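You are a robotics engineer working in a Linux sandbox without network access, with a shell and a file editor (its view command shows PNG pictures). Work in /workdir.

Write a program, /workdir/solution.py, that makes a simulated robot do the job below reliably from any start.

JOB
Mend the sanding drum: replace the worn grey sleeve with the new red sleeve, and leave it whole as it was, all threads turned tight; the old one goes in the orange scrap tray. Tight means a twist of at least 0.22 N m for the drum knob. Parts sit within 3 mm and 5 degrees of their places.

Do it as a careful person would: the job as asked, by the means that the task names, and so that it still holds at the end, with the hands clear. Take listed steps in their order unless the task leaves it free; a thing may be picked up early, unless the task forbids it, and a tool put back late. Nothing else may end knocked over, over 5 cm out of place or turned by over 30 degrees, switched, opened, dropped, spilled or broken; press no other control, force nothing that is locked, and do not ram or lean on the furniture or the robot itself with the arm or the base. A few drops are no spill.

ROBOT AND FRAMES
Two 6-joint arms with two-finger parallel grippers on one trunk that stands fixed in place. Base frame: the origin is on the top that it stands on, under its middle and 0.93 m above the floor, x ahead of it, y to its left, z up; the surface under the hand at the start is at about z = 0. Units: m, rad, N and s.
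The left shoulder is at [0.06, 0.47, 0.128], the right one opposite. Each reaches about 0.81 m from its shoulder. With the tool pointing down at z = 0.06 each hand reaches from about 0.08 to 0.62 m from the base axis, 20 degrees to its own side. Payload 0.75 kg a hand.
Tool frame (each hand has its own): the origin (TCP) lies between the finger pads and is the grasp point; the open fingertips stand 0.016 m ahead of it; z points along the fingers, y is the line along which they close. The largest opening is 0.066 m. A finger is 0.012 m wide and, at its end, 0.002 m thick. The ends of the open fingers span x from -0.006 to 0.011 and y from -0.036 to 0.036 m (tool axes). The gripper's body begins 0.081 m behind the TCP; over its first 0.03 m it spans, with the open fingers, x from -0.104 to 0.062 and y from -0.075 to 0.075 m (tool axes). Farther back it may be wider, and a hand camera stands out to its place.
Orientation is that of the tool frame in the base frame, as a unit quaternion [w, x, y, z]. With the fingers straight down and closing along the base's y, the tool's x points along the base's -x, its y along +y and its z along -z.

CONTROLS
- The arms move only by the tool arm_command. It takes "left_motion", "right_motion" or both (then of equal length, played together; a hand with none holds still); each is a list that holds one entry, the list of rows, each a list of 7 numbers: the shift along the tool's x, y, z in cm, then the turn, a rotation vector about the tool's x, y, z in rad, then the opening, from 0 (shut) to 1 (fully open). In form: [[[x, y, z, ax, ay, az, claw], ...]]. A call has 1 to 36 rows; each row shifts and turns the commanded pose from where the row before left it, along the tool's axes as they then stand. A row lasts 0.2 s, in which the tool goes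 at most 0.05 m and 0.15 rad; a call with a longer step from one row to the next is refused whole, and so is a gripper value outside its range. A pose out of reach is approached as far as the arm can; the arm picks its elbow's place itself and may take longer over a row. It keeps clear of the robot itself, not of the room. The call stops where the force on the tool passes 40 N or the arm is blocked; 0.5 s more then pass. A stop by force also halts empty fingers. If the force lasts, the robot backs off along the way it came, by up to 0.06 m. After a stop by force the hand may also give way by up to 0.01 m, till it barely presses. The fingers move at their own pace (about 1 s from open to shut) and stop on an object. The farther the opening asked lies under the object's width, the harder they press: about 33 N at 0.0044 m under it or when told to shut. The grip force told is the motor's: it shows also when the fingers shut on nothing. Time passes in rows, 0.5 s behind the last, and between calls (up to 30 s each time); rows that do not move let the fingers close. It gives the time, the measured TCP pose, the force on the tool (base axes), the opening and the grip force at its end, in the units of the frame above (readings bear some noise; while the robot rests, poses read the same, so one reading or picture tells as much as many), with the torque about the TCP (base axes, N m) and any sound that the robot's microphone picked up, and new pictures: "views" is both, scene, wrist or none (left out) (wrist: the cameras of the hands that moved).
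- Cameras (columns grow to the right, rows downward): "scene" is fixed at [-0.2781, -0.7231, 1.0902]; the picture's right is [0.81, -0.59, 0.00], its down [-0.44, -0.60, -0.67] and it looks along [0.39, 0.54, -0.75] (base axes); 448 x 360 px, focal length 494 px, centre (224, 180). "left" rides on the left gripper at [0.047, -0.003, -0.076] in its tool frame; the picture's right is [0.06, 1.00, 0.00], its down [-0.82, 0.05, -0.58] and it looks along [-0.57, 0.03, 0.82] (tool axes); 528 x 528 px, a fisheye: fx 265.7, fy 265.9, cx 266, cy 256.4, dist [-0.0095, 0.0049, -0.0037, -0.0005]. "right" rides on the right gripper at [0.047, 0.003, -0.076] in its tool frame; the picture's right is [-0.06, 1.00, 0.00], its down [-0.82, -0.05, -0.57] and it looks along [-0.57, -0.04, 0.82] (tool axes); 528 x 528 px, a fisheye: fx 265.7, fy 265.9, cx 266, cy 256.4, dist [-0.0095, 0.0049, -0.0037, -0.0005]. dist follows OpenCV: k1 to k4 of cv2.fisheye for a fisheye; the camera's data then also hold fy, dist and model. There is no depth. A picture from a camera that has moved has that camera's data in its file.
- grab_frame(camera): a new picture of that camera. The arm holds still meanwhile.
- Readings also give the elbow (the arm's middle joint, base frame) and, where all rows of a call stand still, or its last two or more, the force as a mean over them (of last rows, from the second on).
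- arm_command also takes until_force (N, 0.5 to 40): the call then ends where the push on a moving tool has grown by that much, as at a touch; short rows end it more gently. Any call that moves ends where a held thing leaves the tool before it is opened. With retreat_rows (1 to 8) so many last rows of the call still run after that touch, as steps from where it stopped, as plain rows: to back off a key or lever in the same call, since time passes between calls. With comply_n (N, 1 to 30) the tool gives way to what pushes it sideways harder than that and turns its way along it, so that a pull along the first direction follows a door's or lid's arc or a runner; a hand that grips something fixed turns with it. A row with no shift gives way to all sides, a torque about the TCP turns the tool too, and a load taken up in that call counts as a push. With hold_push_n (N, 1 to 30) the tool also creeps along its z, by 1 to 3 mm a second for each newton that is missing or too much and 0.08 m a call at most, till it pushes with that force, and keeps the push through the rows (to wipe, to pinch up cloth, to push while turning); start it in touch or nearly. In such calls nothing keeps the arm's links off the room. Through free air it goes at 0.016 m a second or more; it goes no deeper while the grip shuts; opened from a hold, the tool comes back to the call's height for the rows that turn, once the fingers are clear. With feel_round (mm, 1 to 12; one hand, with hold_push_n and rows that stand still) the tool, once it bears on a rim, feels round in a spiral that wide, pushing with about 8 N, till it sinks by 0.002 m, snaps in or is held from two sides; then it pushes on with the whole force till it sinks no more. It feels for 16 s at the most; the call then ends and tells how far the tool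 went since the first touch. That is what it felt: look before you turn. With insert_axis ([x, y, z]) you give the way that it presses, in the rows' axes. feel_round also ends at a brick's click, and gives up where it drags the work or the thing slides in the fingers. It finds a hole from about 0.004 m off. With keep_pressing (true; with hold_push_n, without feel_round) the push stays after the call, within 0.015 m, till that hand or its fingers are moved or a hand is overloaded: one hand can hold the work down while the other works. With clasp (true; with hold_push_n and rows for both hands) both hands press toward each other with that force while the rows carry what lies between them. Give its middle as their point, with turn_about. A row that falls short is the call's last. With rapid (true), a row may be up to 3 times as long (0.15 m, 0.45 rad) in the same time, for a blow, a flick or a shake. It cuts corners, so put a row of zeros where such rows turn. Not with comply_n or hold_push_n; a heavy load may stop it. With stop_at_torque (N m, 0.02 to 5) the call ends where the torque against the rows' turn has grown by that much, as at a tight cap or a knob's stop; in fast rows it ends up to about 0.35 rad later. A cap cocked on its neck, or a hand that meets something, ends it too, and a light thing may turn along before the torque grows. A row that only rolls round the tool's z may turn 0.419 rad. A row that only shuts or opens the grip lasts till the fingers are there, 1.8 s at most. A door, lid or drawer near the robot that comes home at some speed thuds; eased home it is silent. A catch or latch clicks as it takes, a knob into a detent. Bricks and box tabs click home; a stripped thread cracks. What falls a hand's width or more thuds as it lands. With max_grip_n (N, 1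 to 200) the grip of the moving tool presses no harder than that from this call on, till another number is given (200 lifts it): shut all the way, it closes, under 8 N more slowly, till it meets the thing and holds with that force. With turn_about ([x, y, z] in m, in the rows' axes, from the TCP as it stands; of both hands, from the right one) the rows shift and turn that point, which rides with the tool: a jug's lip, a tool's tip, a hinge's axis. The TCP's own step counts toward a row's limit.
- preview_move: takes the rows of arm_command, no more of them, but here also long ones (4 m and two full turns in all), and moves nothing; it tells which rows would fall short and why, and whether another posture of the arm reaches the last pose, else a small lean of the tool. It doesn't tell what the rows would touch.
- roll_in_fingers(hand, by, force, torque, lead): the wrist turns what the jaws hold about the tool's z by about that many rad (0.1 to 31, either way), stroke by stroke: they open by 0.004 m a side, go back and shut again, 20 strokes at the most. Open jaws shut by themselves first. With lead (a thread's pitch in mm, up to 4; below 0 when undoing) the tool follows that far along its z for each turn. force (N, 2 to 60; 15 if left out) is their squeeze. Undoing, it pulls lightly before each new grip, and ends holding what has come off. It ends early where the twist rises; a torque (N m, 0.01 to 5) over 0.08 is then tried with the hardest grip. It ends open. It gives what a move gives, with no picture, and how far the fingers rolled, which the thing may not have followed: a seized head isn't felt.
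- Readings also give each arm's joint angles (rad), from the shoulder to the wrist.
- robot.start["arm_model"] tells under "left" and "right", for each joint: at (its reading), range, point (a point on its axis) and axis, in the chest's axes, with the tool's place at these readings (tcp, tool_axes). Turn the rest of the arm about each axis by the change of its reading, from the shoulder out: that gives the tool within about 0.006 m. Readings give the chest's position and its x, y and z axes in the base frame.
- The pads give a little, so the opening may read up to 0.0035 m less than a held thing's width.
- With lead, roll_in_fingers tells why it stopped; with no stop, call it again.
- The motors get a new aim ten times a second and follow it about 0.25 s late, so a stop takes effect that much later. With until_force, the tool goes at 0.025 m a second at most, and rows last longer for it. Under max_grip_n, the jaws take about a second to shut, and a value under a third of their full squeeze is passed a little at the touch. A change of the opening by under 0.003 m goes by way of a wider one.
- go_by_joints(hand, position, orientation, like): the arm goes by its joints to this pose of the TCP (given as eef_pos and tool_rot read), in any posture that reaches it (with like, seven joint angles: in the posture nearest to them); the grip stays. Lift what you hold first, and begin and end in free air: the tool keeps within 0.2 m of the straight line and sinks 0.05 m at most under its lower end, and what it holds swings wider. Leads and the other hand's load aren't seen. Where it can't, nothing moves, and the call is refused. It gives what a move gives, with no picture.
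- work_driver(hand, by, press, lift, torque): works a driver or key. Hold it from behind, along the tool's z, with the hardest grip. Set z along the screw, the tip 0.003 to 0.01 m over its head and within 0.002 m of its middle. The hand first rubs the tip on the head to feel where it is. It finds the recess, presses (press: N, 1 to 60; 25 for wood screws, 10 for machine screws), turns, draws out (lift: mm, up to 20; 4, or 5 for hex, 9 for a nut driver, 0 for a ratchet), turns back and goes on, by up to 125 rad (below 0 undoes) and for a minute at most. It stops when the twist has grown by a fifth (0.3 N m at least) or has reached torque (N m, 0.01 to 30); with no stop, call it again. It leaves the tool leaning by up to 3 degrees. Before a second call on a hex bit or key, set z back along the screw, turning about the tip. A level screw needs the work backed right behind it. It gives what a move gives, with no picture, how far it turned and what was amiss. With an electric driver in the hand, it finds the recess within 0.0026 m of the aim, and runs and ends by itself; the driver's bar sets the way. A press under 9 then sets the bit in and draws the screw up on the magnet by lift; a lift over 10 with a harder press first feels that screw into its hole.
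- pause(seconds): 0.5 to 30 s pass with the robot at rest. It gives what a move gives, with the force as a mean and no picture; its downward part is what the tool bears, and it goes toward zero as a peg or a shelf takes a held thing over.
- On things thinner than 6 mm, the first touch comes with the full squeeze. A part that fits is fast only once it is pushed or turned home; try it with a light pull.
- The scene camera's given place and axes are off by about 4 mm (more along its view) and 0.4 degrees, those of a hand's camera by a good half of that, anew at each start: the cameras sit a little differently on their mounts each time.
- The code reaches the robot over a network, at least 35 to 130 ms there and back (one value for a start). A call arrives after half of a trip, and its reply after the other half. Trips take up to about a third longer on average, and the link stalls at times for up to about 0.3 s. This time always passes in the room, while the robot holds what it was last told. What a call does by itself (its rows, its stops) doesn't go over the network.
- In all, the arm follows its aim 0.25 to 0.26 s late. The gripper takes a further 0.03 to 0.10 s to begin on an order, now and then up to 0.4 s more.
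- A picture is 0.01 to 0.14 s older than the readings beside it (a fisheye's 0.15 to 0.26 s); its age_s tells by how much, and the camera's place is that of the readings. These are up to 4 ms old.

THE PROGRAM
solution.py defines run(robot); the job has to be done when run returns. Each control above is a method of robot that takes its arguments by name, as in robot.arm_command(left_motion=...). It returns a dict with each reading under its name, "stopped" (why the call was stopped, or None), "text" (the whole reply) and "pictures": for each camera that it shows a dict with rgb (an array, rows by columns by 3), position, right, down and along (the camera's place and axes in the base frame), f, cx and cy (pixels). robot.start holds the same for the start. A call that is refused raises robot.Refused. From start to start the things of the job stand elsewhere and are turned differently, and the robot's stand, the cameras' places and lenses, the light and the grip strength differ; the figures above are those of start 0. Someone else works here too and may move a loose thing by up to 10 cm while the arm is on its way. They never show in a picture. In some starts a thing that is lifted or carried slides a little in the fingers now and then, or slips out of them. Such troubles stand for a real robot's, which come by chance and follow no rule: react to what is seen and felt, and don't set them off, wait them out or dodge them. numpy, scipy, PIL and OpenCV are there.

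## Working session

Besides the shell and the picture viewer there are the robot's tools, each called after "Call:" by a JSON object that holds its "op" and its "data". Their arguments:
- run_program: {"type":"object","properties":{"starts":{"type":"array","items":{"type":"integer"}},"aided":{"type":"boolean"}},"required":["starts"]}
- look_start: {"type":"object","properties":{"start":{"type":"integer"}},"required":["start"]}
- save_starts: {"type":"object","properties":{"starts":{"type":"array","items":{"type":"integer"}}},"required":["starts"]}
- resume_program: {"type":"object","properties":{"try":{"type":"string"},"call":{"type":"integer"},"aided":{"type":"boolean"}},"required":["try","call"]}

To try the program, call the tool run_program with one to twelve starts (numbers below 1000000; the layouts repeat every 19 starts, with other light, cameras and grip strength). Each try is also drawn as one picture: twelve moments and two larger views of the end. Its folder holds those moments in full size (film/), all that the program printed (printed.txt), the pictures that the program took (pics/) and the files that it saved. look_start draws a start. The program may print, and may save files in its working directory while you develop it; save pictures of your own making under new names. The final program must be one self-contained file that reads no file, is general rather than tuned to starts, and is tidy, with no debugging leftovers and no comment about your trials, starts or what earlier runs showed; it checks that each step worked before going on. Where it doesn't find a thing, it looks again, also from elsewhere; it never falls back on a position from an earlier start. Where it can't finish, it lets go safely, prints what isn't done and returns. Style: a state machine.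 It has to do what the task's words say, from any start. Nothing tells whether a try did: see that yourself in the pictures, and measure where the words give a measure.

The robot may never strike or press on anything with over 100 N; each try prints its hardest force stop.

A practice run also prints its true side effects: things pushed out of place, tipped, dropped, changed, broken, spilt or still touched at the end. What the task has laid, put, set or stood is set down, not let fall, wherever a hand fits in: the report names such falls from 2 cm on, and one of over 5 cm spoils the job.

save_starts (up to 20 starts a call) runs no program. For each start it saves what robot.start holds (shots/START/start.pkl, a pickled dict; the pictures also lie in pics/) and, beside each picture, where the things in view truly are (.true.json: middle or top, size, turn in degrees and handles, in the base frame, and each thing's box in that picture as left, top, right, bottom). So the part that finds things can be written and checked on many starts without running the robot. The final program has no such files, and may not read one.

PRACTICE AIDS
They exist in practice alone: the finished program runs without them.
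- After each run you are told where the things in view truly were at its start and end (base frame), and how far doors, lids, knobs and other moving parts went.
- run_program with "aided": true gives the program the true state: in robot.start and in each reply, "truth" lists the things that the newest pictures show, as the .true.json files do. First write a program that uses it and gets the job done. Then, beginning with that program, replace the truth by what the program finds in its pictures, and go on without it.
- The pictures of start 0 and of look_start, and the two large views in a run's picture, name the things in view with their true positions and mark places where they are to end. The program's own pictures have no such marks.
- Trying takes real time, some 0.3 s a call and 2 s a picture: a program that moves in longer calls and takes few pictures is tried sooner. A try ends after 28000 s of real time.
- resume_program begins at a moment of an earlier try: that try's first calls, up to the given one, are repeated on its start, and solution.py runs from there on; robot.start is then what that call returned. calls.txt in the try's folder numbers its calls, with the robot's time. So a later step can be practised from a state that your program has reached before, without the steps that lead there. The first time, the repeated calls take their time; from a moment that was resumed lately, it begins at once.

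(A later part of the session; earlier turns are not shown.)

```bash
cd /workdir/dev; grep -v ' pre \| hover l' ../runs/009_start7/log.txt | sed 's/dt \[[^o]*o /o /; s/ l [0-9]* [0-9.]* p//; s/[(),]//g' | tr -d "'" | cut -c1-200
```

```text
--- 0.002 0
[2] hover 0.002 0 [0.2774 0.0169 0.167 ] tilt [ 0.1 -0.2] o 0.0498 F [ 1.9 -4.4 -2. ] [drumsta [0.274 0.016 0.079] -79.0 0 greysle [0.277 0.016 0.147] -80.0 1]
[3] in 0.118 [0.2778 0.0175 0.1599] tilt [0.5 0. ] o 0.0498 F [ 4.2 -3.8 10. ] [drumsta [0.274 0.016 0.079] -79.0 0 greysle [0.277 0.017 0.14] -80.0 3]
[4] in 0.11 [0.276  0.0161 0.1511] tilt [0.1 0. ] o 0.0498 F [ 2.1 -2.9  3.8] [drumsta [0.274 0.016 0.079] -79.0 0 greysle [0.275 0.016 0.131] -79.0 6]
--- 0 0.002
[7] hover 0 0.002 [0.2761 0.0179 0.1644] tilt [-0.1 -0. ] o 0.0496 F [ 0.  -1.9  1.3] [drumsta [0.274 0.016 0.079] -79.0 0 greysle [0.275 0.018 0.144] -79.0 6]
[8] in 0.118 [0.2761 0.0188 0.1605] tilt [ 0.3 -0.3] o 0.0496 F [  7.7 -12.4   3.2] [drumsta [0.274 0.016 0.079] -79.0 0 greysle [0.275 0.018 0.141] -79.0 6]
[9] in 0.11 [0.2756 0.0177 0.1518] tilt [ 0.5 -0.8] o 0.0496 F [ 2.7 -4.9  4.1] [drumsta [0.274 0.016 0.079] -79.0 0 greysle [0.275 0.017 0.132] -79.0 6]
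--- -0.0035 0
[12] hover -0.0035 0 [0.2715 0.0171 0.1639] tilt [-0.  0.] o 0.0496 F [  6.  -11.2   2.5] [drumsta [0.274 0.016 0.079] -79.0 0 greysle [0.27 0.016 0.144] -79.0 6]
[13] in 0.118 [0.271  0.0155 0.1622] tilt [-0.1 -0.4] o 0.0496 F [ 0.7 -3.8 10.7] [drumsta [0.274 0.016 0.079] -79.0 0 greysle [0.27 0.015 0.142] -79.0 3]
[14] in 0.11 [0.2716 0.0165 0.1516] tilt [-0.  -0.4] o 0.0496 F [ 1.3 -2.8  4.3] [drumsta [0.274 0.016 0.079] -79.0 0 greysle [0.272 0.016 0.133] -78.0 6]
--- 0 -0.0035
[17] hover 0 -0.0035 [0.2744 0.0131 0.165 ] tilt [ 0.1 -0. ] o 0.0496 F [  5.6 -12.4   1.9] [drumsta [0.274 0.016 0.079] -79.0 0 greysle [0.274 0.012 0.146] -79.0 6]
[18] in 0.118 [0.2737 0.0133 0.1621] tilt [ 0.4 -0.6] o 0.0496 F [ 6.5 -9.9  4.3] [drumsta [0.274 0.016 0.079] -79.0 0 greysle [0.273 0.013 0.143] -79.0 6]
[19] in 0.11 [0.2758 0.0132 0.1597] tilt [ 0.7 -1.2] o 0.0497 F [ 3.9 -6.2 19.4] [drumsta [0.274 0.016 0.079] -79.0 0 greysle [0.275 0.012 0.141] -79.0 0]
--- home
[22] hover 0 0 [0.2747 0.0164 0.165 ] tilt [-0.1 -0.1] o 0.0497 F [-4.8 10.3 -3.5] [drumsta [0.274 0.016 0.079] -79.0 0 greysle [0.274 0.016 0.147] -79.0 2]
[23] in 0.11 [0.2753 0.0151 0.1477] tilt [-0.  -0.1] o 0.0497 F [ 0.7 -1.5  3.1] [drumsta [0.274 0.016 0.079] -79.0 0 greysle [0.274 0.015 0.129] -79.0 1]
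[24] in 0.08 [0.2745 0.0151 0.1185] tilt [ 0.1 -0.1] o 0.0497 F [0.6 1.5 3.4] [drumsta [0.274 0.015 0.079] -79.0 0 greysle [0.274 0.015 0.1] -79.0 1]
[25] in 0.05 [0.2748 0.0154 0.088 ] tilt [0.  0.1] o 0.0497 F [-0.4  1.2  3.1] [drumsta [0.274 0.015 0.079] -79.0 0 greysle [0.274 0.015 0.07] -80.0 2]
[26] in 0.046 [0.2744 0.0153 0.0843] tilt [ 0.1 -0.1] o 0.0497 F [ 0.2 -1.5  8.4] [drumsta [0.274 0.015 0.079] -79.0 0 greysle [0.274 0.015 0.067] -79.0 1]
--- yellow
[27] hover yellow sleeve [0.2985 0.2801 0.1094] tilt [-0.5 -0. ] o 0.0657 F [0.1 0.3 3.6] [yellsle [0.298 0.279 0.03] -78.0 0]
[28] grip [0.2979 0.2787 0.05  ] tilt [-0.5 -0.4] o 0.0495 F [ 1.  -1.   9.3] [yellsle [0.298 0.278 0.03] -78.0 0]
[31] hover 0 0 [0.2736 0.0145 0.1631] tilt [-0.   0.3] o 0.0495 F [ 3.9 -8.8  1.7] [drumsta [0.274 0.015 0.079] -79.0 0 yellsle [0.274 0.015 0.142] -78.0 1]
[32] in 0.11 [0.2731 0.0151 0.1468] tilt [0.  0.1] o 0.0495 F [ 3.9 -9.7  0.8] [drumsta [0.274 0.015 0.079] -79.0 0 yellsle [0.274 0.015 0.126] -78.0 1]
[33] in 0.088 [0.2732 0.0151 0.132 ] tilt [-0.  -0.3] o 0.0495 F [-2.9  2.3  1.3] [drumsta [0.274 0.015 0.079] -79.0 0 yellsle [0.274 0.015 0.111] -78.0 1]
[34] in 0.084 [0.2733 0.0148 0.1264] tilt [-0.1 -0.4] o 0.0495 F [-0.2 -1.8  3.4] [drumsta [0.274 0.015 0.079] -79.0 0 yellsle [0.274 0.015 0.106] -78.0 1]
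--- washer
[35] hover flange washer [0.3656 0.2307 0.1133] tilt [-0.5  0. ] o 0.0494 F [ 1.  -0.2  2.5] [flanwas [0.366 0.228 0.017] -79.0 0]
[36] grip [0.3667 0.2271 0.0334] tilt [-0.5 -0.1] o 0.0242 F [ 4.6 -4.   0.2] [flanwas [0.366 0.227 0.017] -78.0 0]
--- 0.001 0
[39] hover 0.001 0 [0.2749 0.0162 0.1741] tilt [ 0.1 -0.1] o 0.0242 F [ 5.7 -9.5  2. ] [drumsta [0.274 0.015 0.079] -79.0 0 flanwas [0.275 0.014 0.157] -77.0 1]
[40] in 0.142 [0.2737 0.0173 0.1676] tilt [-0.1  0.1] o 0.0242 F [ 4.5 -9.6  2.5] [drumsta [0.274 0.015 0.079] -79.0 0 flanwas [0.274 0.015 0.15] -78.0 1]
[41] in 0.136 [0.2743 0.0178 0.1604] tilt [0.  0.1] o 0.0242 F [-3.6  7.8 -3.1] [drumsta [0.274 0.015 0.079] -79.0 0 flanwas [0.274 0.015 0.143] -78.0 1]
--- 0 0.0015
[44] hover 0 0.0015 [0.2746 0.0198 0.1717] tilt [-0.1  0.2] o 0.0242 F [-0.5 -0.4 -3.3] [drumsta [0.274 0.015 0.079] -79.0 0 flanwas [0.275 0.017 0.155] -78.0 1]
[45] in 0.142 [0.2764 0.0176 0.1696] tilt [ 0.3 -0.8] o 0.0242 F [ 4.5 -9.2  5.7] [drumsta [0.274 0.015 0.079] -79.0 0 flanwas [0.276 0.015 0.152] -77.0 1]
[46] in 0.136 [0.2766 0.0173 0.1686] tilt [ 0.9 -1.4] o 0.0241 F [ 1.2  0.2 11.2] [drumsta [0.274 0.015 0.079] -79.0 0 flanwas [0.277 0.015 0.152] -76.0 3]
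--- -0.002 0
[49] hover -0.002 0 [0.2717 0.0184 0.1712] tilt [-0.4  0.1] o 0.0241 F [  5.2 -10.6   2.8] [drumsta [0.274 0.015 0.079] -79.0 0 flanwas [0.271 0.016 0.155] -76.0 4]
[50] in 0.142 [0.2736 0.0177 0.1655] tilt [ 0.3 -0.1] o 0.0241 F [ 0.5 -1.7  2. ] [drumsta [0.274 0.015 0.079] -79.0 0 flanwas [0.273 0.015 0.148] -76.0 3]
[51] in 0.136 [0.2737 0.0173 0.1589] tilt [0.2 0. ] o 0.0241 F [0.  2.9 0.5] [drumsta [0.274 0.015 0.079] -79.0 0 flanwas [0.273 0.015 0.142] -76.0 3]
--- 0 -0.003
[54] hover 0 -0.003 [0.2718 0.0136 0.1706] tilt [-0.   0.2] o 0.0233 F [-2.4  2.3 -0.8] [drumsta [0.274 0.015 0.079] -79.0 0 flanwas [0.272 0.012 0.154] -67.0 3]
[55] in 0.142 [0.2733 0.0129 0.1691] tilt [ 0.1 -0.5] o 0.0233 F [  4.7 -10.5   5. ] [drumsta [0.274 0.015 0.079] -79.0 0 flanwas [0.273 0.011 0.153] -67.0 3]
[56] in 0.136 [0.2748 0.0141 0.1691] tilt [ 0.3 -1.7] o 0.0233 F [ 5.2 -8.8  8.6] [drumsta [0.274 0.015 0.079] -79.0 0 flanwas [0.275 0.011 0.153] -67.0 3]
[59] hover 0 0 [0.274  0.0168 0.1731] tilt [-0.1 -0.1] o 0.0233 F [-3.9  8.6 -2.7] [drumsta [0.274 0.015 0.079] -79.0 0 flanwas [0.274 0.015 0.157] -67.0 3]
[60] in 0.14 [0.2744 0.0173 0.1639] tilt [-0.2  0. ] o 0.0233 F [  4.2 -11.    1.6] [drumsta [0.274 0.015 0.079] -79.0 0 flanwas [0.274 0.016 0.147] -67.0 4]
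[61] in 0.126 [0.2743 0.0168 0.1521] tilt [-0.1 -0.3] o 0.0233 F [ 3.2 -8.4  3.1] [drumsta [0.274 0.015 0.079] -79.0 0 flanwas [0.274 0.015 0.136] -67.0 3]
[62] in 0.123 [0.2743 0.017  0.15  ] tilt [-0.  -0.4] o 0.0233 F [ 3.  -6.4  1.8] [drumsta [0.274 0.015 0.079] -79.0 0 flanwas [0.274 0.015 0.134] -67.0 3]
```

```bash
cd /workdir; ls; ls dev runs; cat dev/core.py
```

```text
dev
pics
runs
shots
solution.py
start0
dev:
common.py
core.py
e2.py
e3.py
e4.py
e5.py
ehead.py
kin0.py
m0.png
m1.png
mkres.py
mont.py
ov.py
plot.py
res.py
show.py
t1.py
t2.py
t3.py
t4.py
t5.py
t6.py
tab.py
vis0.py
z.png
z.py
z1.png
z2.png

runs:
002_start7
003_start7
004_start7
005_start7
006_start7
007_start7
008_start7
009_start7
import numpy as np, cv2
from scipy.spatial.transform import Rotation as Rot
UP=np.array([0,0,1.])
def rotv(v): return cv2.Rodrigues(np.asarray(v,float))[0]
def logr(R): return Rot.from_matrix(R).as_rotvec()
def ortho(M):
    u,_,v=np.linalg.svd(np.asarray(M,float));return u@v
def down(yaw,lean=0): return rotv([0,0,yaw])@np.diag([-1.,1,-1])@rotv([0,-lean,0])
JN=[0,1,3,4,5,6]
class View:
    def __init__(s,p):
        s.p=p; s.rgb=p['rgb'].astype(np.float32)
        s.R0=ortho(np.array([p['right'],p['down'],p['along']]).T); s.t0=np.array(p['position'],float); s.R=s.R0.copy(); s.t=s.t0.copy()
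    def pc(s,X):
        p=s.p
        if p.get('model')=='fisheye':
            r=np.hypot(X[:,0],X[:,1])+1e-12; th=np.arctan2(r,X[:,2]); k=p['dist'];t2=th*th
            td=th*(1+t2*(k[0]+t2*(k[1]+t2*(k[2]+t2*k[3]))))
            return np.c_[p['cx']+p['f']*td*X[:,0]/r,p['cy']+p['fy']*td*X[:,1]/r]
        return np.c_[p['cx']+p['f']*X[:,0]/X[:,2],p['cy']+p['f']*X[:,1]/X[:,2]]
    def proj(s,X,R=None,t=None):
        return s.pc((np.atleast_2d(X)-(s.t if t is None else t))@(s.R if R is None else R))
    def sample(s,uv,img=None):
        return cv2.remap(s.rgb if img is None else img,uv[...,0].astype(np.float32),uv[...,1].astype(np.float32),cv2.INTER_LINEAR,borderValue=0)
def board_pts(b,inset=.004):
    a=b[2];u=np.array([np.cos(a),np.sin(a),0]);v=np.array([-np.sin(a),np.cos(a),0]);c=np.array([b[0],b[1],.011])
    hx,hy=.31-inset,.155-inset;P=[];N=[];T=[]
    for sg in(1,-1):
        for x in np.arange(-hx+.008,hx-.005,.005): P.append(c+u*x+sg*v*hy);N.append(sg*v);T.append(u)
        for y in np.arange(-hy+.008,hy-.005,.005): P.append(c+v*y+sg*u*hx);N.append(sg*u);T.append(v)
    return np.array(P),np.array(N),np.array(T)
def normals(V,P,N,T):
    uv=V.proj(P);t=V.proj(P+T*1e-4)-uv;n=np.c_[t[:,1],-t[:,0]];n/=np.linalg.norm(n,axis=1)[:,None]+1e-12
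    n*=np.sign(((V.proj(P+N*1e-4)-uv)*n).sum(1))[:,None]
    return uv,n
def board_edges(V,P,N,T,S):
    uv,n=normals(V,P,N,T)
    o=np.arange(-S-9,S+9.01,.5);prof=V.sample(uv[:,None]+o[None,:,None]*n[:,None])
    L=prof.sum(2)+1;a=(prof[...,0]-prof[...,1])/L;R=prof[...,0]
    m=len(o)-36;sl=lambda A,k:A[:,18+k:18+k+m]
    g=(sl(R,1)-sl(R,-1))/(sl(R,-6)+10)
    ain=(sl(a,-5)+sl(a,-9)+sl(a,-14))/3;aout=(sl(a,8)+sl(a,12)+sl(a,17))/3
    ok=(aout-ain>.018)&(ain<.012)&(ain>-.11)&(aout<.12)&(sl(L,-14)>120)&(sl(L,17)>150)&(sl(L,3)>sl(L,-8)*1.05)&(np.abs(sl(L,-14)/sl(L,-6)-1)<.2)
    ok[:,1:-1]&=(g[:,1:-1]>=g[:,2:])&(g[:,1:-1]>=g[:,:-2]);ok[:,0]=ok[:,-1]=False
    sc=np.where(ok,g,0);k=sc.argmax(1);i=np.arange(len(k));good=sc[i,k]>.04;k=k.clip(1,m-2)
    y0,y1,y2=g[i,k-1],g[i,k],g[i,k+1];off=o[18+k]+.25*(y0-y2)/np.minimum(y0-2*y1+y2,-1e-6)
    return good,uv+off[:,None]*n,n
def fit_cam(V,b,inset=.004,sig=(.01,.07),stages=((40,12),(20,5),(8,2),(4,1),(3,.6))):
    P,N,T=board_pts(b,inset);t0,R0=V.t.copy(),V.R.copy()
    for S,sc in stages:
        good,q,n=board_edges(V,P,N,T,S);Pg,q,n=P[good],q[good],n[good]
        for it in range(4):
            f=lambda d:((V.proj(Pg,rotv(d[3:])@V.R,V.t+d[:3])-q)*n).sum(1)
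            r=f(np.zeros(6));J=np.array([(f(np.eye(6)[k]*1e-5)-r)/1e-5 for k in range(6)]).T
            w=1/(1+(r/sc)**2)**2/max(sc,.7)**2;W=np.diag([1/sig[0]**2]*3+[1/sig[1]**2]*3)
            e=np.r_[V.t-t0,logr(V.R@R0.T)];H=J.T@(J*w[:,None])+W
            d=-np.linalg.solve(H,J.T@(w*r)+W@e);V.t=V.t+d[:3];V.R=rotv(d[3:])@V.R
    inl=np.abs(r)<1.5
    return inl.sum(),np.sqrt((r[inl]**2).mean()),np.sqrt(np.diag(np.linalg.inv(H)))
FING=[((8,0,17.1),(-1.7,0,17.2),np.linspace(.2,.8,5),(0,-1,0)),((-1.7,0,17.2),(-19.1,4.9,-30),np.linspace(.08,.9,14),(-1,-1,0)),((8.2,3.3,16),(14.6,16,-15),np.linspace(.08,.8,12),(1,0,1))]
def finger_pts(o):
    P=[];N=[];T=[]
    for sg in(1,-1):
        M=np.array([1,sg,1])
        for a,b,u,n in FING:
            a,b=np.array(a)/1000,np.array(b)/1000
            for x in u:P.append((a+(b-a)*x+[0,o/2,0])*M);N.append(np.array(n)*M);T.append((b-a)*M/np.linalg.norm(b-a))
    return np.array(P),np.array(N,float),np.array(T)
def fit_mount(V,p,R,o):
    V.R=R.T@V.R0;V.t=R.T@(V.t0-p);t0,R0=V.t.copy(),V.R.copy();P,N,T=finger_pts(o)
    for S,sc in((20,5),(10,2),(5,1),(3,.5)):
        uv,n=normals(V,P,N,T);of=np.arange(-S-2,S+2.01,.5);L=V.sample(uv[:,None]+of[None,:,None]*n[:,None]).mean(2)
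        g=(L[:,5:-3]-L[:,3:-5])*(L[:,:-8]<80)
        k=g.argmax(1).clip(1,g.shape[1]-2);i=np.arange(len(k));y0,y1,y2=g[i,k-1],g[i,k],g[i,k+1]
        q=uv+(of[4+k]+.25*np.clip((y0-y2)/np.minimum(y0-2*y1+y2,-1e-6),-2,2))[:,None]*n;good=y1>8
        for it in range(5):
            f=lambda d:((V.proj(P,rotv(d[3:])@V.R,V.t+d[:3])-q)*n).sum(1)
            r=f(np.zeros(6));J=np.array([(f(np.eye(6)[k]*1e-5)-r)/1e-5 for k in range(6)]).T
            w=good/(1+(r/sc)**2)**2/sc**2;W=np.diag([1/.002**2]*3+[1/.003**2]*3)
            e=np.r_[V.t-t0,logr(V.R@R0.T)];H=J.T@(J*w[:,None])+W
            d=-np.linalg.solve(H,J.T@(w*r)+W@e);V.t=V.t+d[:3];V.R=rotv(d[3:])@V.R
    return V.t.copy(),V.R.copy(),(good&(np.abs(r)<1)).sum()
class Arm:
    BAND=np.array([.004,.021,.006,.004,.005,.004])
    def __init__(s,robot,h):
        st=robot.start;s.robot=robot;s.h=h
        m=st['arm_model'][h] if 'arm_model' in st else MODEL[h];c=np.array([0,0,.128])
        s.at=np.array(m['at'])[JN];s.lim=np.array(m['range'])[JN]
        s.pt=np.array(m['point'])[JN]+c;s.ax=np.array(m['axis'])[JN];s.ax/=np.linalg.norm(s.ax,axis=1)[:,None]
        s.p0=np.array(m['tcp'])+c;s.R0=ortho(np.array(m['tool_axes']).T)
        s.read(st);s.band=s.BAND.copy();s.lag=np.zeros(6);s.known=False;s.grip=1.
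        s.dR=np.eye(3);s.dt=np.zeros(3)
    def fk(s,q):
        R=np.eye(3);t=np.zeros(3);ax=[];pt=[]
        for i in range(6):
            ax.append(R@s.ax[i]);pt.append(R@s.pt[i]+t)
            Q=rotv(s.ax[i]*(q[i]-s.at[i]));t=t+R@(s.pt[i]-Q@s.pt[i]);R=R@Q
        p=R@s.p0+t;ax=np.array(ax)
        return p,R@s.R0,np.vstack([np.cross(ax,p-np.array(pt)).T,ax.T])
    def ik(s,p,R,q):
        q=np.array(q,float)
        for i in range(30):
            a,B,J=s.fk(q);e=np.r_[p-a,logr(R@B.T)]
            if np.abs(e).max()<1e-5:return q
            d=np.linalg.solve(J.T@J+1e-6*np.eye(6),J.T@e);q=q+d*min(1,.3/np.abs(d).max());q[2]=max(q[2],.1)
        raise RuntimeError(f'out of reach {p}')
    def read(s,r):
        h=s.h;s.r=r;s.q=np.array(r[h+'_joint angles'])[JN];s.pr=np.array(r[h+'_eef_pos']);s.Rr=Rot.from_quat(np.roll(r[h+'_tool_rot'],-1)).as_matrix()
        s.open=r[h+'_opening'];s.F=np.array(r[h+'_wrist_force']);s.T=np.array(r[h+'_torque'])
    @property
    def p(s): return s.pr+s.dt
    @property
    def R(s): return s.dR@s.Rr
    def move(s,p,R,step=.025,turn=.12,hold=1,free=True,**kw):
        a,B,_=s.fk(s.q);pt=p-s.dt+(a-s.pr);Rt=s.dR.T@R@s.Rr.T@B
        w=logr(Rt@B.T);n=int(max(1,np.ceil(np.linalg.norm(pt-a)/step),np.ceil(np.linalg.norm(w)/turn)))
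        us=np.arange(1,n+1)/n
        if n>2: us=np.r_[us[:-1],1-.4/n,1-.12/n,1]
        q=s.q;path=[]
        for u in us: q=s.ik(a+(pt-a)*u,rotv(w*u)@B,q);path.append(q)
        return s.follow(path,hold,free,**kw)
    def follow(s,path,hold=1,free=True,**kw):
        q=s.q.copy();lag=s.lag.copy();c=[q+lag];sg=np.zeros(6);ref=q.copy();run=np.zeros(6)
        for qk in path:
            d=qk-ref;mv=np.abs(d)>.0012;ns=np.where(mv,np.sign(d),sg);run=np.where(ns==sg,run,0)+np.abs(d)*mv;sg=ns
            ref=np.where(mv,qk,ref);lag=np.where(mv,sg*s.band,lag);c.append(ref+lag)
        poses=[s.fk(x)[:2] for x in c];rows=[]
        for (a,A),(b,B) in zip(poses,poses[1:]):
            w=logr(A.T@B);lim=.41 if np.hypot(w[0],w[1])<1e-4 and np.linalg.norm(b-a)<1e-5 else .148
            n=int(max(1,np.ceil(np.linalg.norm(b-a)/.048),np.ceil(np.linalg.norm(w)/lim)))
            for k in range(n):rows.append([*((A@rotv(w*k/n)).T@(b-a)/n*100),*(w/n),s.grip])
        rows+=[[0,0,0,0,0,0,s.grip]]*hold
        for k in range(0,len(rows),36):
            r=s.rows(rows[k:k+36],**kw)
            if r['stopped']:return r
        seen=c[-1]-s.q
        if free:
            sure=(run>.006)&(np.abs(s.q-q)>.002)
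            flipped=sure&(sg*s.lag<-.6*s.band)&s.known
            s.band=np.where(flipped,np.clip(s.band+.25*(sg*seen-s.band),.5*s.BAND,1.8*s.BAND),s.band)
            s.lag=np.where(sure,sg*s.band,np.clip(seen,-s.band,s.band));s.known=True
        else: s.lag=seen
        return r
    def rows(s,rows,**kw):
        r=s.robot.arm_command(**{s.h+'_motion':[[list(map(float,x)) for x in rows]]},**kw);s.read(r)
        if r['stopped']:print('STOP',r['stopped']);s.lost()
        return r
    def lost(s): s.lag=np.zeros(6);s.known=False
    def err(s,p,R): return s.p-p,logr(s.R@R.T)
    def settle(s,p,R,tol=(.0007,.0015,.012),tries=4,**kw):
        for k in range(tries):
            e,w=s.err(p,R)
            if np.hypot(*e[:2])<tol[0] and abs(e[2])<tol[1] and np.linalg.norm(w)<tol[2]:break
            s.move(p,R,**kw);s.trace.append((s.err(p,R)[0]*1000).round(1).tolist())
    trace=[]
    def jaw(s,width,n=None,**kw):
        s.grip=float(np.clip(width/.066,0,1))
        q=s.q;r=s.rows([[0,0,0,0,0,0,s.grip]]*(n or 2),**kw);s.lag=np.clip(s.lag+q-s.q,-s.band,s.band);return r
    def snap(s):
        r=s.robot.grab_frame(camera=s.h);return View(r['pictures'][s.h])
    def calibrate(s,V):
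        s.mt,s.mR,n=fit_mount(V,s.pr,s.Rr,s.open);return n
    def locate(s,V,b,first=False):
        V.t=s.p+s.R@s.mt;V.R=s.R@s.mR
        res=fit_cam(V,b) if first else fit_cam(V,b,sig=(.003,.012),stages=((12,3),(5,1),(3,.6)))
        R=V.R@s.mR.T;s.dR=R@s.Rr.T;s.dt=V.t-R@s.mt-s.pr;return res
```

```bash
cd /workdir/dev; cat ehead.py; echo ------; cat e4.py; echo ------; cat e5.py; echo -----; cat mkres.py; echo ----; cat show.py; echo ----; cat common.py
```

```text
import pickle
np.set_printoptions(linewidth=200,suppress=True,precision=4)
class X: pass
x=X();x.views=[]
def tr(r,names=('drum knob','sanding drum stand')):
    return [(t['name'].split()[-2][:4]+t['name'].split()[-1][:3],t['centre'],t['yaw'],t['tilt']) for t in r.get('truth',[]) if t['name'] in names]
def look(a,tag='',first=False,names=('drum knob','sanding drum stand')):
    r=a.robot.grab_frame(camera=a.h)
    if a.h+'_eef_pos' in r:
        q=a.q;a.read(r);a.lag+=q-a.q
    V=View(r['pictures'][a.h]);n,rms,sd=a.locate(V,x.b,first)
    x.T={**x.T,**{t['name']:t for t in r['truth']}}
    x.views.append(dict(tag=tag,h=a.h,pic=V.p,R=V.R,t=V.t,p=a.p,Rt=a.R,open=a.open,truth=r['truth']))
    print(f'[{len(x.views)-1}]',tag,a.h[0],n,round(rms,2),'p',a.p,'tilt',np.degrees(a.R[:2,2]).round(1),'dt',(a.dt*1000).round(1),np.degrees(logr(a.dR)).round(1),'o',a.open,'F',a.F,tr(r,names))
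    return V
def setup(robot):
    st=robot.start;x.T={t['name']:t for t in st['truth']};b=x.T['sanding drum kit board'];x.b=[*b['centre'][:2],np.radians(b['yaw'])]
    A={h:Arm(robot,h) for h in('left','right')}
    for h,a in A.items():
        V=View(st['pictures'][h]);print(h,a.calibrate(V),a.mt,a.locate(V,x.b,True)[:2])
    return A
def save(A):
    for a in A.values():a.robot=None;a.r=None
    pickle.dump(dict(views=x.views,b=x.b,T=x.T,arms={h:a.__dict__ for h,a in A.items()}),open('log.pkl','wb'))
def run(robot):
    A=setup(robot)
    try: main(robot,A)
    finally: save(A)
def aim(a,c,frm,dist,z):
    d=np.array([*frm,0.]);d/=np.linalg.norm(d);cam=np.array([c[0],c[1],z])+d*dist
_log=open('log.txt','w')
def print(*a):
    _log.write(' '.join(str(i) for i in a)+'\n');_log.flush()
def roll(a,ang,step=.3,dz=0,hold=1,**kw):
    n=int(np.ceil(abs(ang)/step));r=a.rows([[0,0,dz*100/n,0,0,ang/n,a.grip]]*n+[[0,0,0,0,0,0,a.grip]]*hold,**kw);a.lag[5]=np.sign(a.ax[5]@a.R0[:,2]*ang)*a.band[5];return r
def yawof(a): return np.arctan2(-a.R[0,1],a.R[1,1])
def at(n): return np.array(x.T[n]['centre'])
def P(c,z): return np.array([c[0],c[1],z])
------
def main(robot,A):
    L,Rt=A['left'],A['right'];c=np.array(x.T['sanding drum stand']['centre']);c[2]=0
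    Rt.move(c+[0,-.2,.25],down(np.pi/2));Rt.move(c+[0,-.16,.17],down(np.pi/2,.9))
    a=L;yaw=np.radians(x.T['drum knob']['yaw']);yaw=(yaw+np.pi/6)%(np.pi/3)-np.pi/6
    R=down(yaw);a.move(c+[0,.03,.215],R);a.settle(c+[0,0,.195],R);look(a,'hover')
    a.move(c+[0,0,.165],R,step=.008);a.settle(c+[0,0,.165],R);look(a,'down')
    roll(a,np.pi,.4);print(a.q)
    for k in range(9):
        look(a,'pre');c=at('drum knob');ky=np.radians(x.T['drum knob']['yaw']);yw=yawof(a);yw+=(ky-yw+np.pi/6)%(np.pi/3)-np.pi/6
        a.trace.clear();a.settle(c+[0,0,.017],down(yw),tries=6,tol=(.0006,.002,.012))
        a.jaw(0,3,max_grip_n=12);print('stroke',k,a.open,a.p,len(a.trace))
        roll(a,-5*np.pi/3,step=.3,dz=-.0012);print('   ',a.p,a.F,a.T,a.open,a.q)
        look(a,'rolled')
        if k==7:break
        a.jaw(.055,3);roll(a,5*np.pi/3,step=.4)
    a.jaw(0,2,max_grip_n=200)
    R=down(yawof(a));a.move(P(c,.2),R,step=.005);look(a,'knob up');look(Rt,'side')
    if at('sanding drum stand')[2]>.08: return
    roll(a,2.3,.3);R=down(0)
    def put(a,p,z,name,w):
        a.move(P(p,.2),R);a.move(P(p,z+.015),R);look(a,'over',names=(name,));a.settle(P(p,z+.01),R)
        for d in(.004,0,-.004): a.move(P(p,z+d),R,free=False);print('   down',d,a.p,a.F)
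        look(a,'set',names=(name,));a.jaw(w,3);a.move(P(p,z+.03),R,step=.01);a.move(P(p,.12),R);look(a,'left',names=(name,));a.move(P(p,.215),R)
    def take(a,name,z,zup):
        c=at('sanding drum stand');a.jaw(.066,1);a.move(P(c,.215),R);a.settle(P(c,.19),R);look(a,'hover '+name,names=(name,));a.settle(P(c,.18),R)
        a.move(P(c,z+.003),R,step=.01);look(a,'down',names=(name,));a.settle(P(c,z),R);a.jaw(0,3);look(a,'grip',names=(name,));look(Rt,'side')
        for zz in np.linspace(z,zup,5)[1:]: a.move(P(c,zz),R,step=.006,free=False);look(a,'up',names=(name,'sanding drum stand'))
        look(Rt,'side')
    put(a,[.39,.13],.011+a.p[2]-at('drum knob')[2]+.0115,'drum knob',.055)
    take(a,'flange washer',.145,.2);put(a,[.37,.22],.011+a.p[2]-at('flange washer')[2]+.006,'flange washer',.066)
    take(a,'yellow sleeve',.125,.205);put(a,[.30,.28],.011+a.p[2]-at('yellow sleeve')[2]+.019,'yellow sleeve',.066)
    take(a,'worn grey sleeve',.087,.205)
------
def main(robot,A):
    a,Rt=A['left'],A['right'];R=down(0);S='sanding drum stand'
    def insert(name,half,ztop,zin,off,Rr=None):
        Rr=R if Rr is None else Rr
        look(a,'pre',names=(name,S));g=a.p-at(name);c=at(S)+[*off,0]
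        hov=P(c,ztop+half+.004)+g;a.move(hov+[0,0,.003],Rr,step=.008);a.settle(hov,Rr);look(a,'hover',names=(name,S));hov=P(c,ztop+half+.004)+a.p-at(name);a.settle(hov,Rr,tries=6);look(a,f'hover {off}',names=(name,S))
        for z in zin:
            a.move(P(hov,z+half+g[2]),Rr,step=.002,free=False);look(a,f'in {z}',names=(name,S))
        return hov
    def out(z=.205):
        a.move(P(a.p,z),R,step=.008)
    def take(name,z,w=.066,Rr=R):
        a.jaw(w,1);c=at(name);a.move(P(c,.215),Rr);a.move(P(c,.11),Rr);look(a,'hover '+name,names=(name,));c=at(name);a.settle(P(c,z+.04),Rr)
        a.move(P(c,z+.003),Rr,step=.01);a.settle(P(c,z),Rr);a.jaw(0,3);look(a,'grip',names=(name,));a.move(P(c,.205),Rr,step=.012);a.move(P(at(S),.205),Rr,step=.012)
    for off in((.002,0),(0,.002),(-.0035,0),(0,-.0035)):
        print('---',off);insert('worn grey sleeve',.019,.123,(.118,.11),off);out(.175)
    print('--- home');insert('worn grey sleeve',.019,.123,(.11,.08,.05,.046),(0,0));a.jaw(.062,2);out(.215)
    print('--- yellow');take('yellow sleeve',.051);insert('yellow sleeve',.019,.123,(.11,.088,.084),(0,0));a.jaw(.062,2);out(.215)
    print('--- washer');take('flange washer',.0335,.05)
    for off in((.001,0),(0,.0015),(-.002,0),(0,-.003)):
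        print('---',off);insert('flange washer',.006,.146,(.142,.136),off);out(.18)
    insert('flange washer',.006,.146,(.14,.126,.123),(0,0));a.jaw(.04,2);out(.215);look(a,'end',names=tuple(x.T))
-----
import sys,glob,pickle,base64
d=sorted(glob.glob(f'../runs/{int(sys.argv[1]):03d}_*'))[0];L=pickle.load(open(d+'/log.pkl','rb'));L.pop('views')
print(f'''
def setup(robot):
    import base64
    L=pickle.loads(base64.b64decode({base64.b64encode(pickle.dumps(L))!r}));x.b=L['b'];x.T=L['T'];A={{}}
    for h,d in L['arms'].items():
        a=Arm.__new__(Arm);a.__dict__.update(d);a.robot=robot;A[h]=a
    return A
''')
----
import sys,glob;from common import *;from plot import grid
d=sorted(glob.glob(f'../runs/{int(sys.argv[1]):03d}_*'))[0];L=pickle.load(open(d+'/log.pkl','rb'))
idx=[int(i) for i in sys.argv[2].split(',')];box=eval(sys.argv[3]) if len(sys.argv)>3 else (0,0,528,400);k=float(sys.argv[4]) if len(sys.argv)>4 else 1
ims=[]
for i in idx:
    v=L['views'][i];im=((v['pic']['rgb'][box[1]:box[3],box[0]:box[2],::-1]/255)**.75*255).astype(np.uint8);im=cv2.resize(im,None,fx=k,fy=k,interpolation=cv2.INTER_CUBIC if k>1 else cv2.INTER_AREA)
    cv2.putText(im,f"{i} {v['tag']}",(4,14),0,.5,(0,0,255));ims.append(im)
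cv2.imwrite('z.png',grid(ims,min(len(ims),max(1,1600//ims[0].shape[1]))))
----
import pickle,json,numpy as np,cv2
from scipy.spatial.transform import Rotation as Rot
def start(s): return pickle.load(open(f'/workdir/shots/{s}/start.pkl','rb'))
def truth(s):
    T={}
    for c in ['scene','left','right']:
        for t in json.load(open(f'/workdir/shots/{s}/pics/000_{c}.true.json'))['things']: T[t['name']]=t
    return T
def camR(p):
    M=np.array([p['right'],p['down'],p['along']],float).T
    u,_,v=np.linalg.svd(M); return u@v
def projc(p,X):
    X=np.atleast_2d(X)
    if p.get('model')=='fisheye':
        r=np.hypot(X[:,0],X[:,1])+1e-12; th=np.arctan2(r,X[:,2]); k=p['dist']
        td=th*(1+k[0]*th**2+k[1]*th**4+k[2]*th**6+k[3]*th**8)
        return np.c_[p['cx']+p['f']*td*X[:,0]/r,p['cy']+p['fy']*td*X[:,1]/r]
    return np.c_[p['cx']+p['f']*X[:,0]/X[:,2],p['cy']+p['f']*X[:,1]/X[:,2]]
def proj(p,X,R=None,t=None):
    R=camR(p) if R is None else R; t=np.array(p['position']) if t is None else t
    return projc(p,(np.atleast_2d(X)-t)@R)
def circ(c,r,z,n=90):
    a=np.linspace(0,2*np.pi,n,endpoint=False); return np.c_[c[0]+r*np.cos(a),c[1]+r*np.sin(a),np.full(n,z)]
def rect(c,size,yaw,z,n=60):
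    a=np.radians(yaw);u=np.array([np.cos(a),np.sin(a),0])*size[0]/2;v=np.array([-np.sin(a),np.cos(a),0])*size[1]/2
    c=np.array([c[0],c[1],z]);K=[c+u+v,c+u-v,c-u-v,c-u+v,c+u+v]
    return np.vstack([np.linspace(K[i],K[i+1],n) for i in range(4)])
def dots(im,uv,col,k=1):
    for u,v in uv:
        x,y=int(round((u+.5)*k-.5)),int(round((v+.5)*k-.5))
        if 0<=x<im.shape[1] and 0<=y<im.shape[0]: cv2.circle(im,(x,y),1 if k>1 else 0,col,-1)
```

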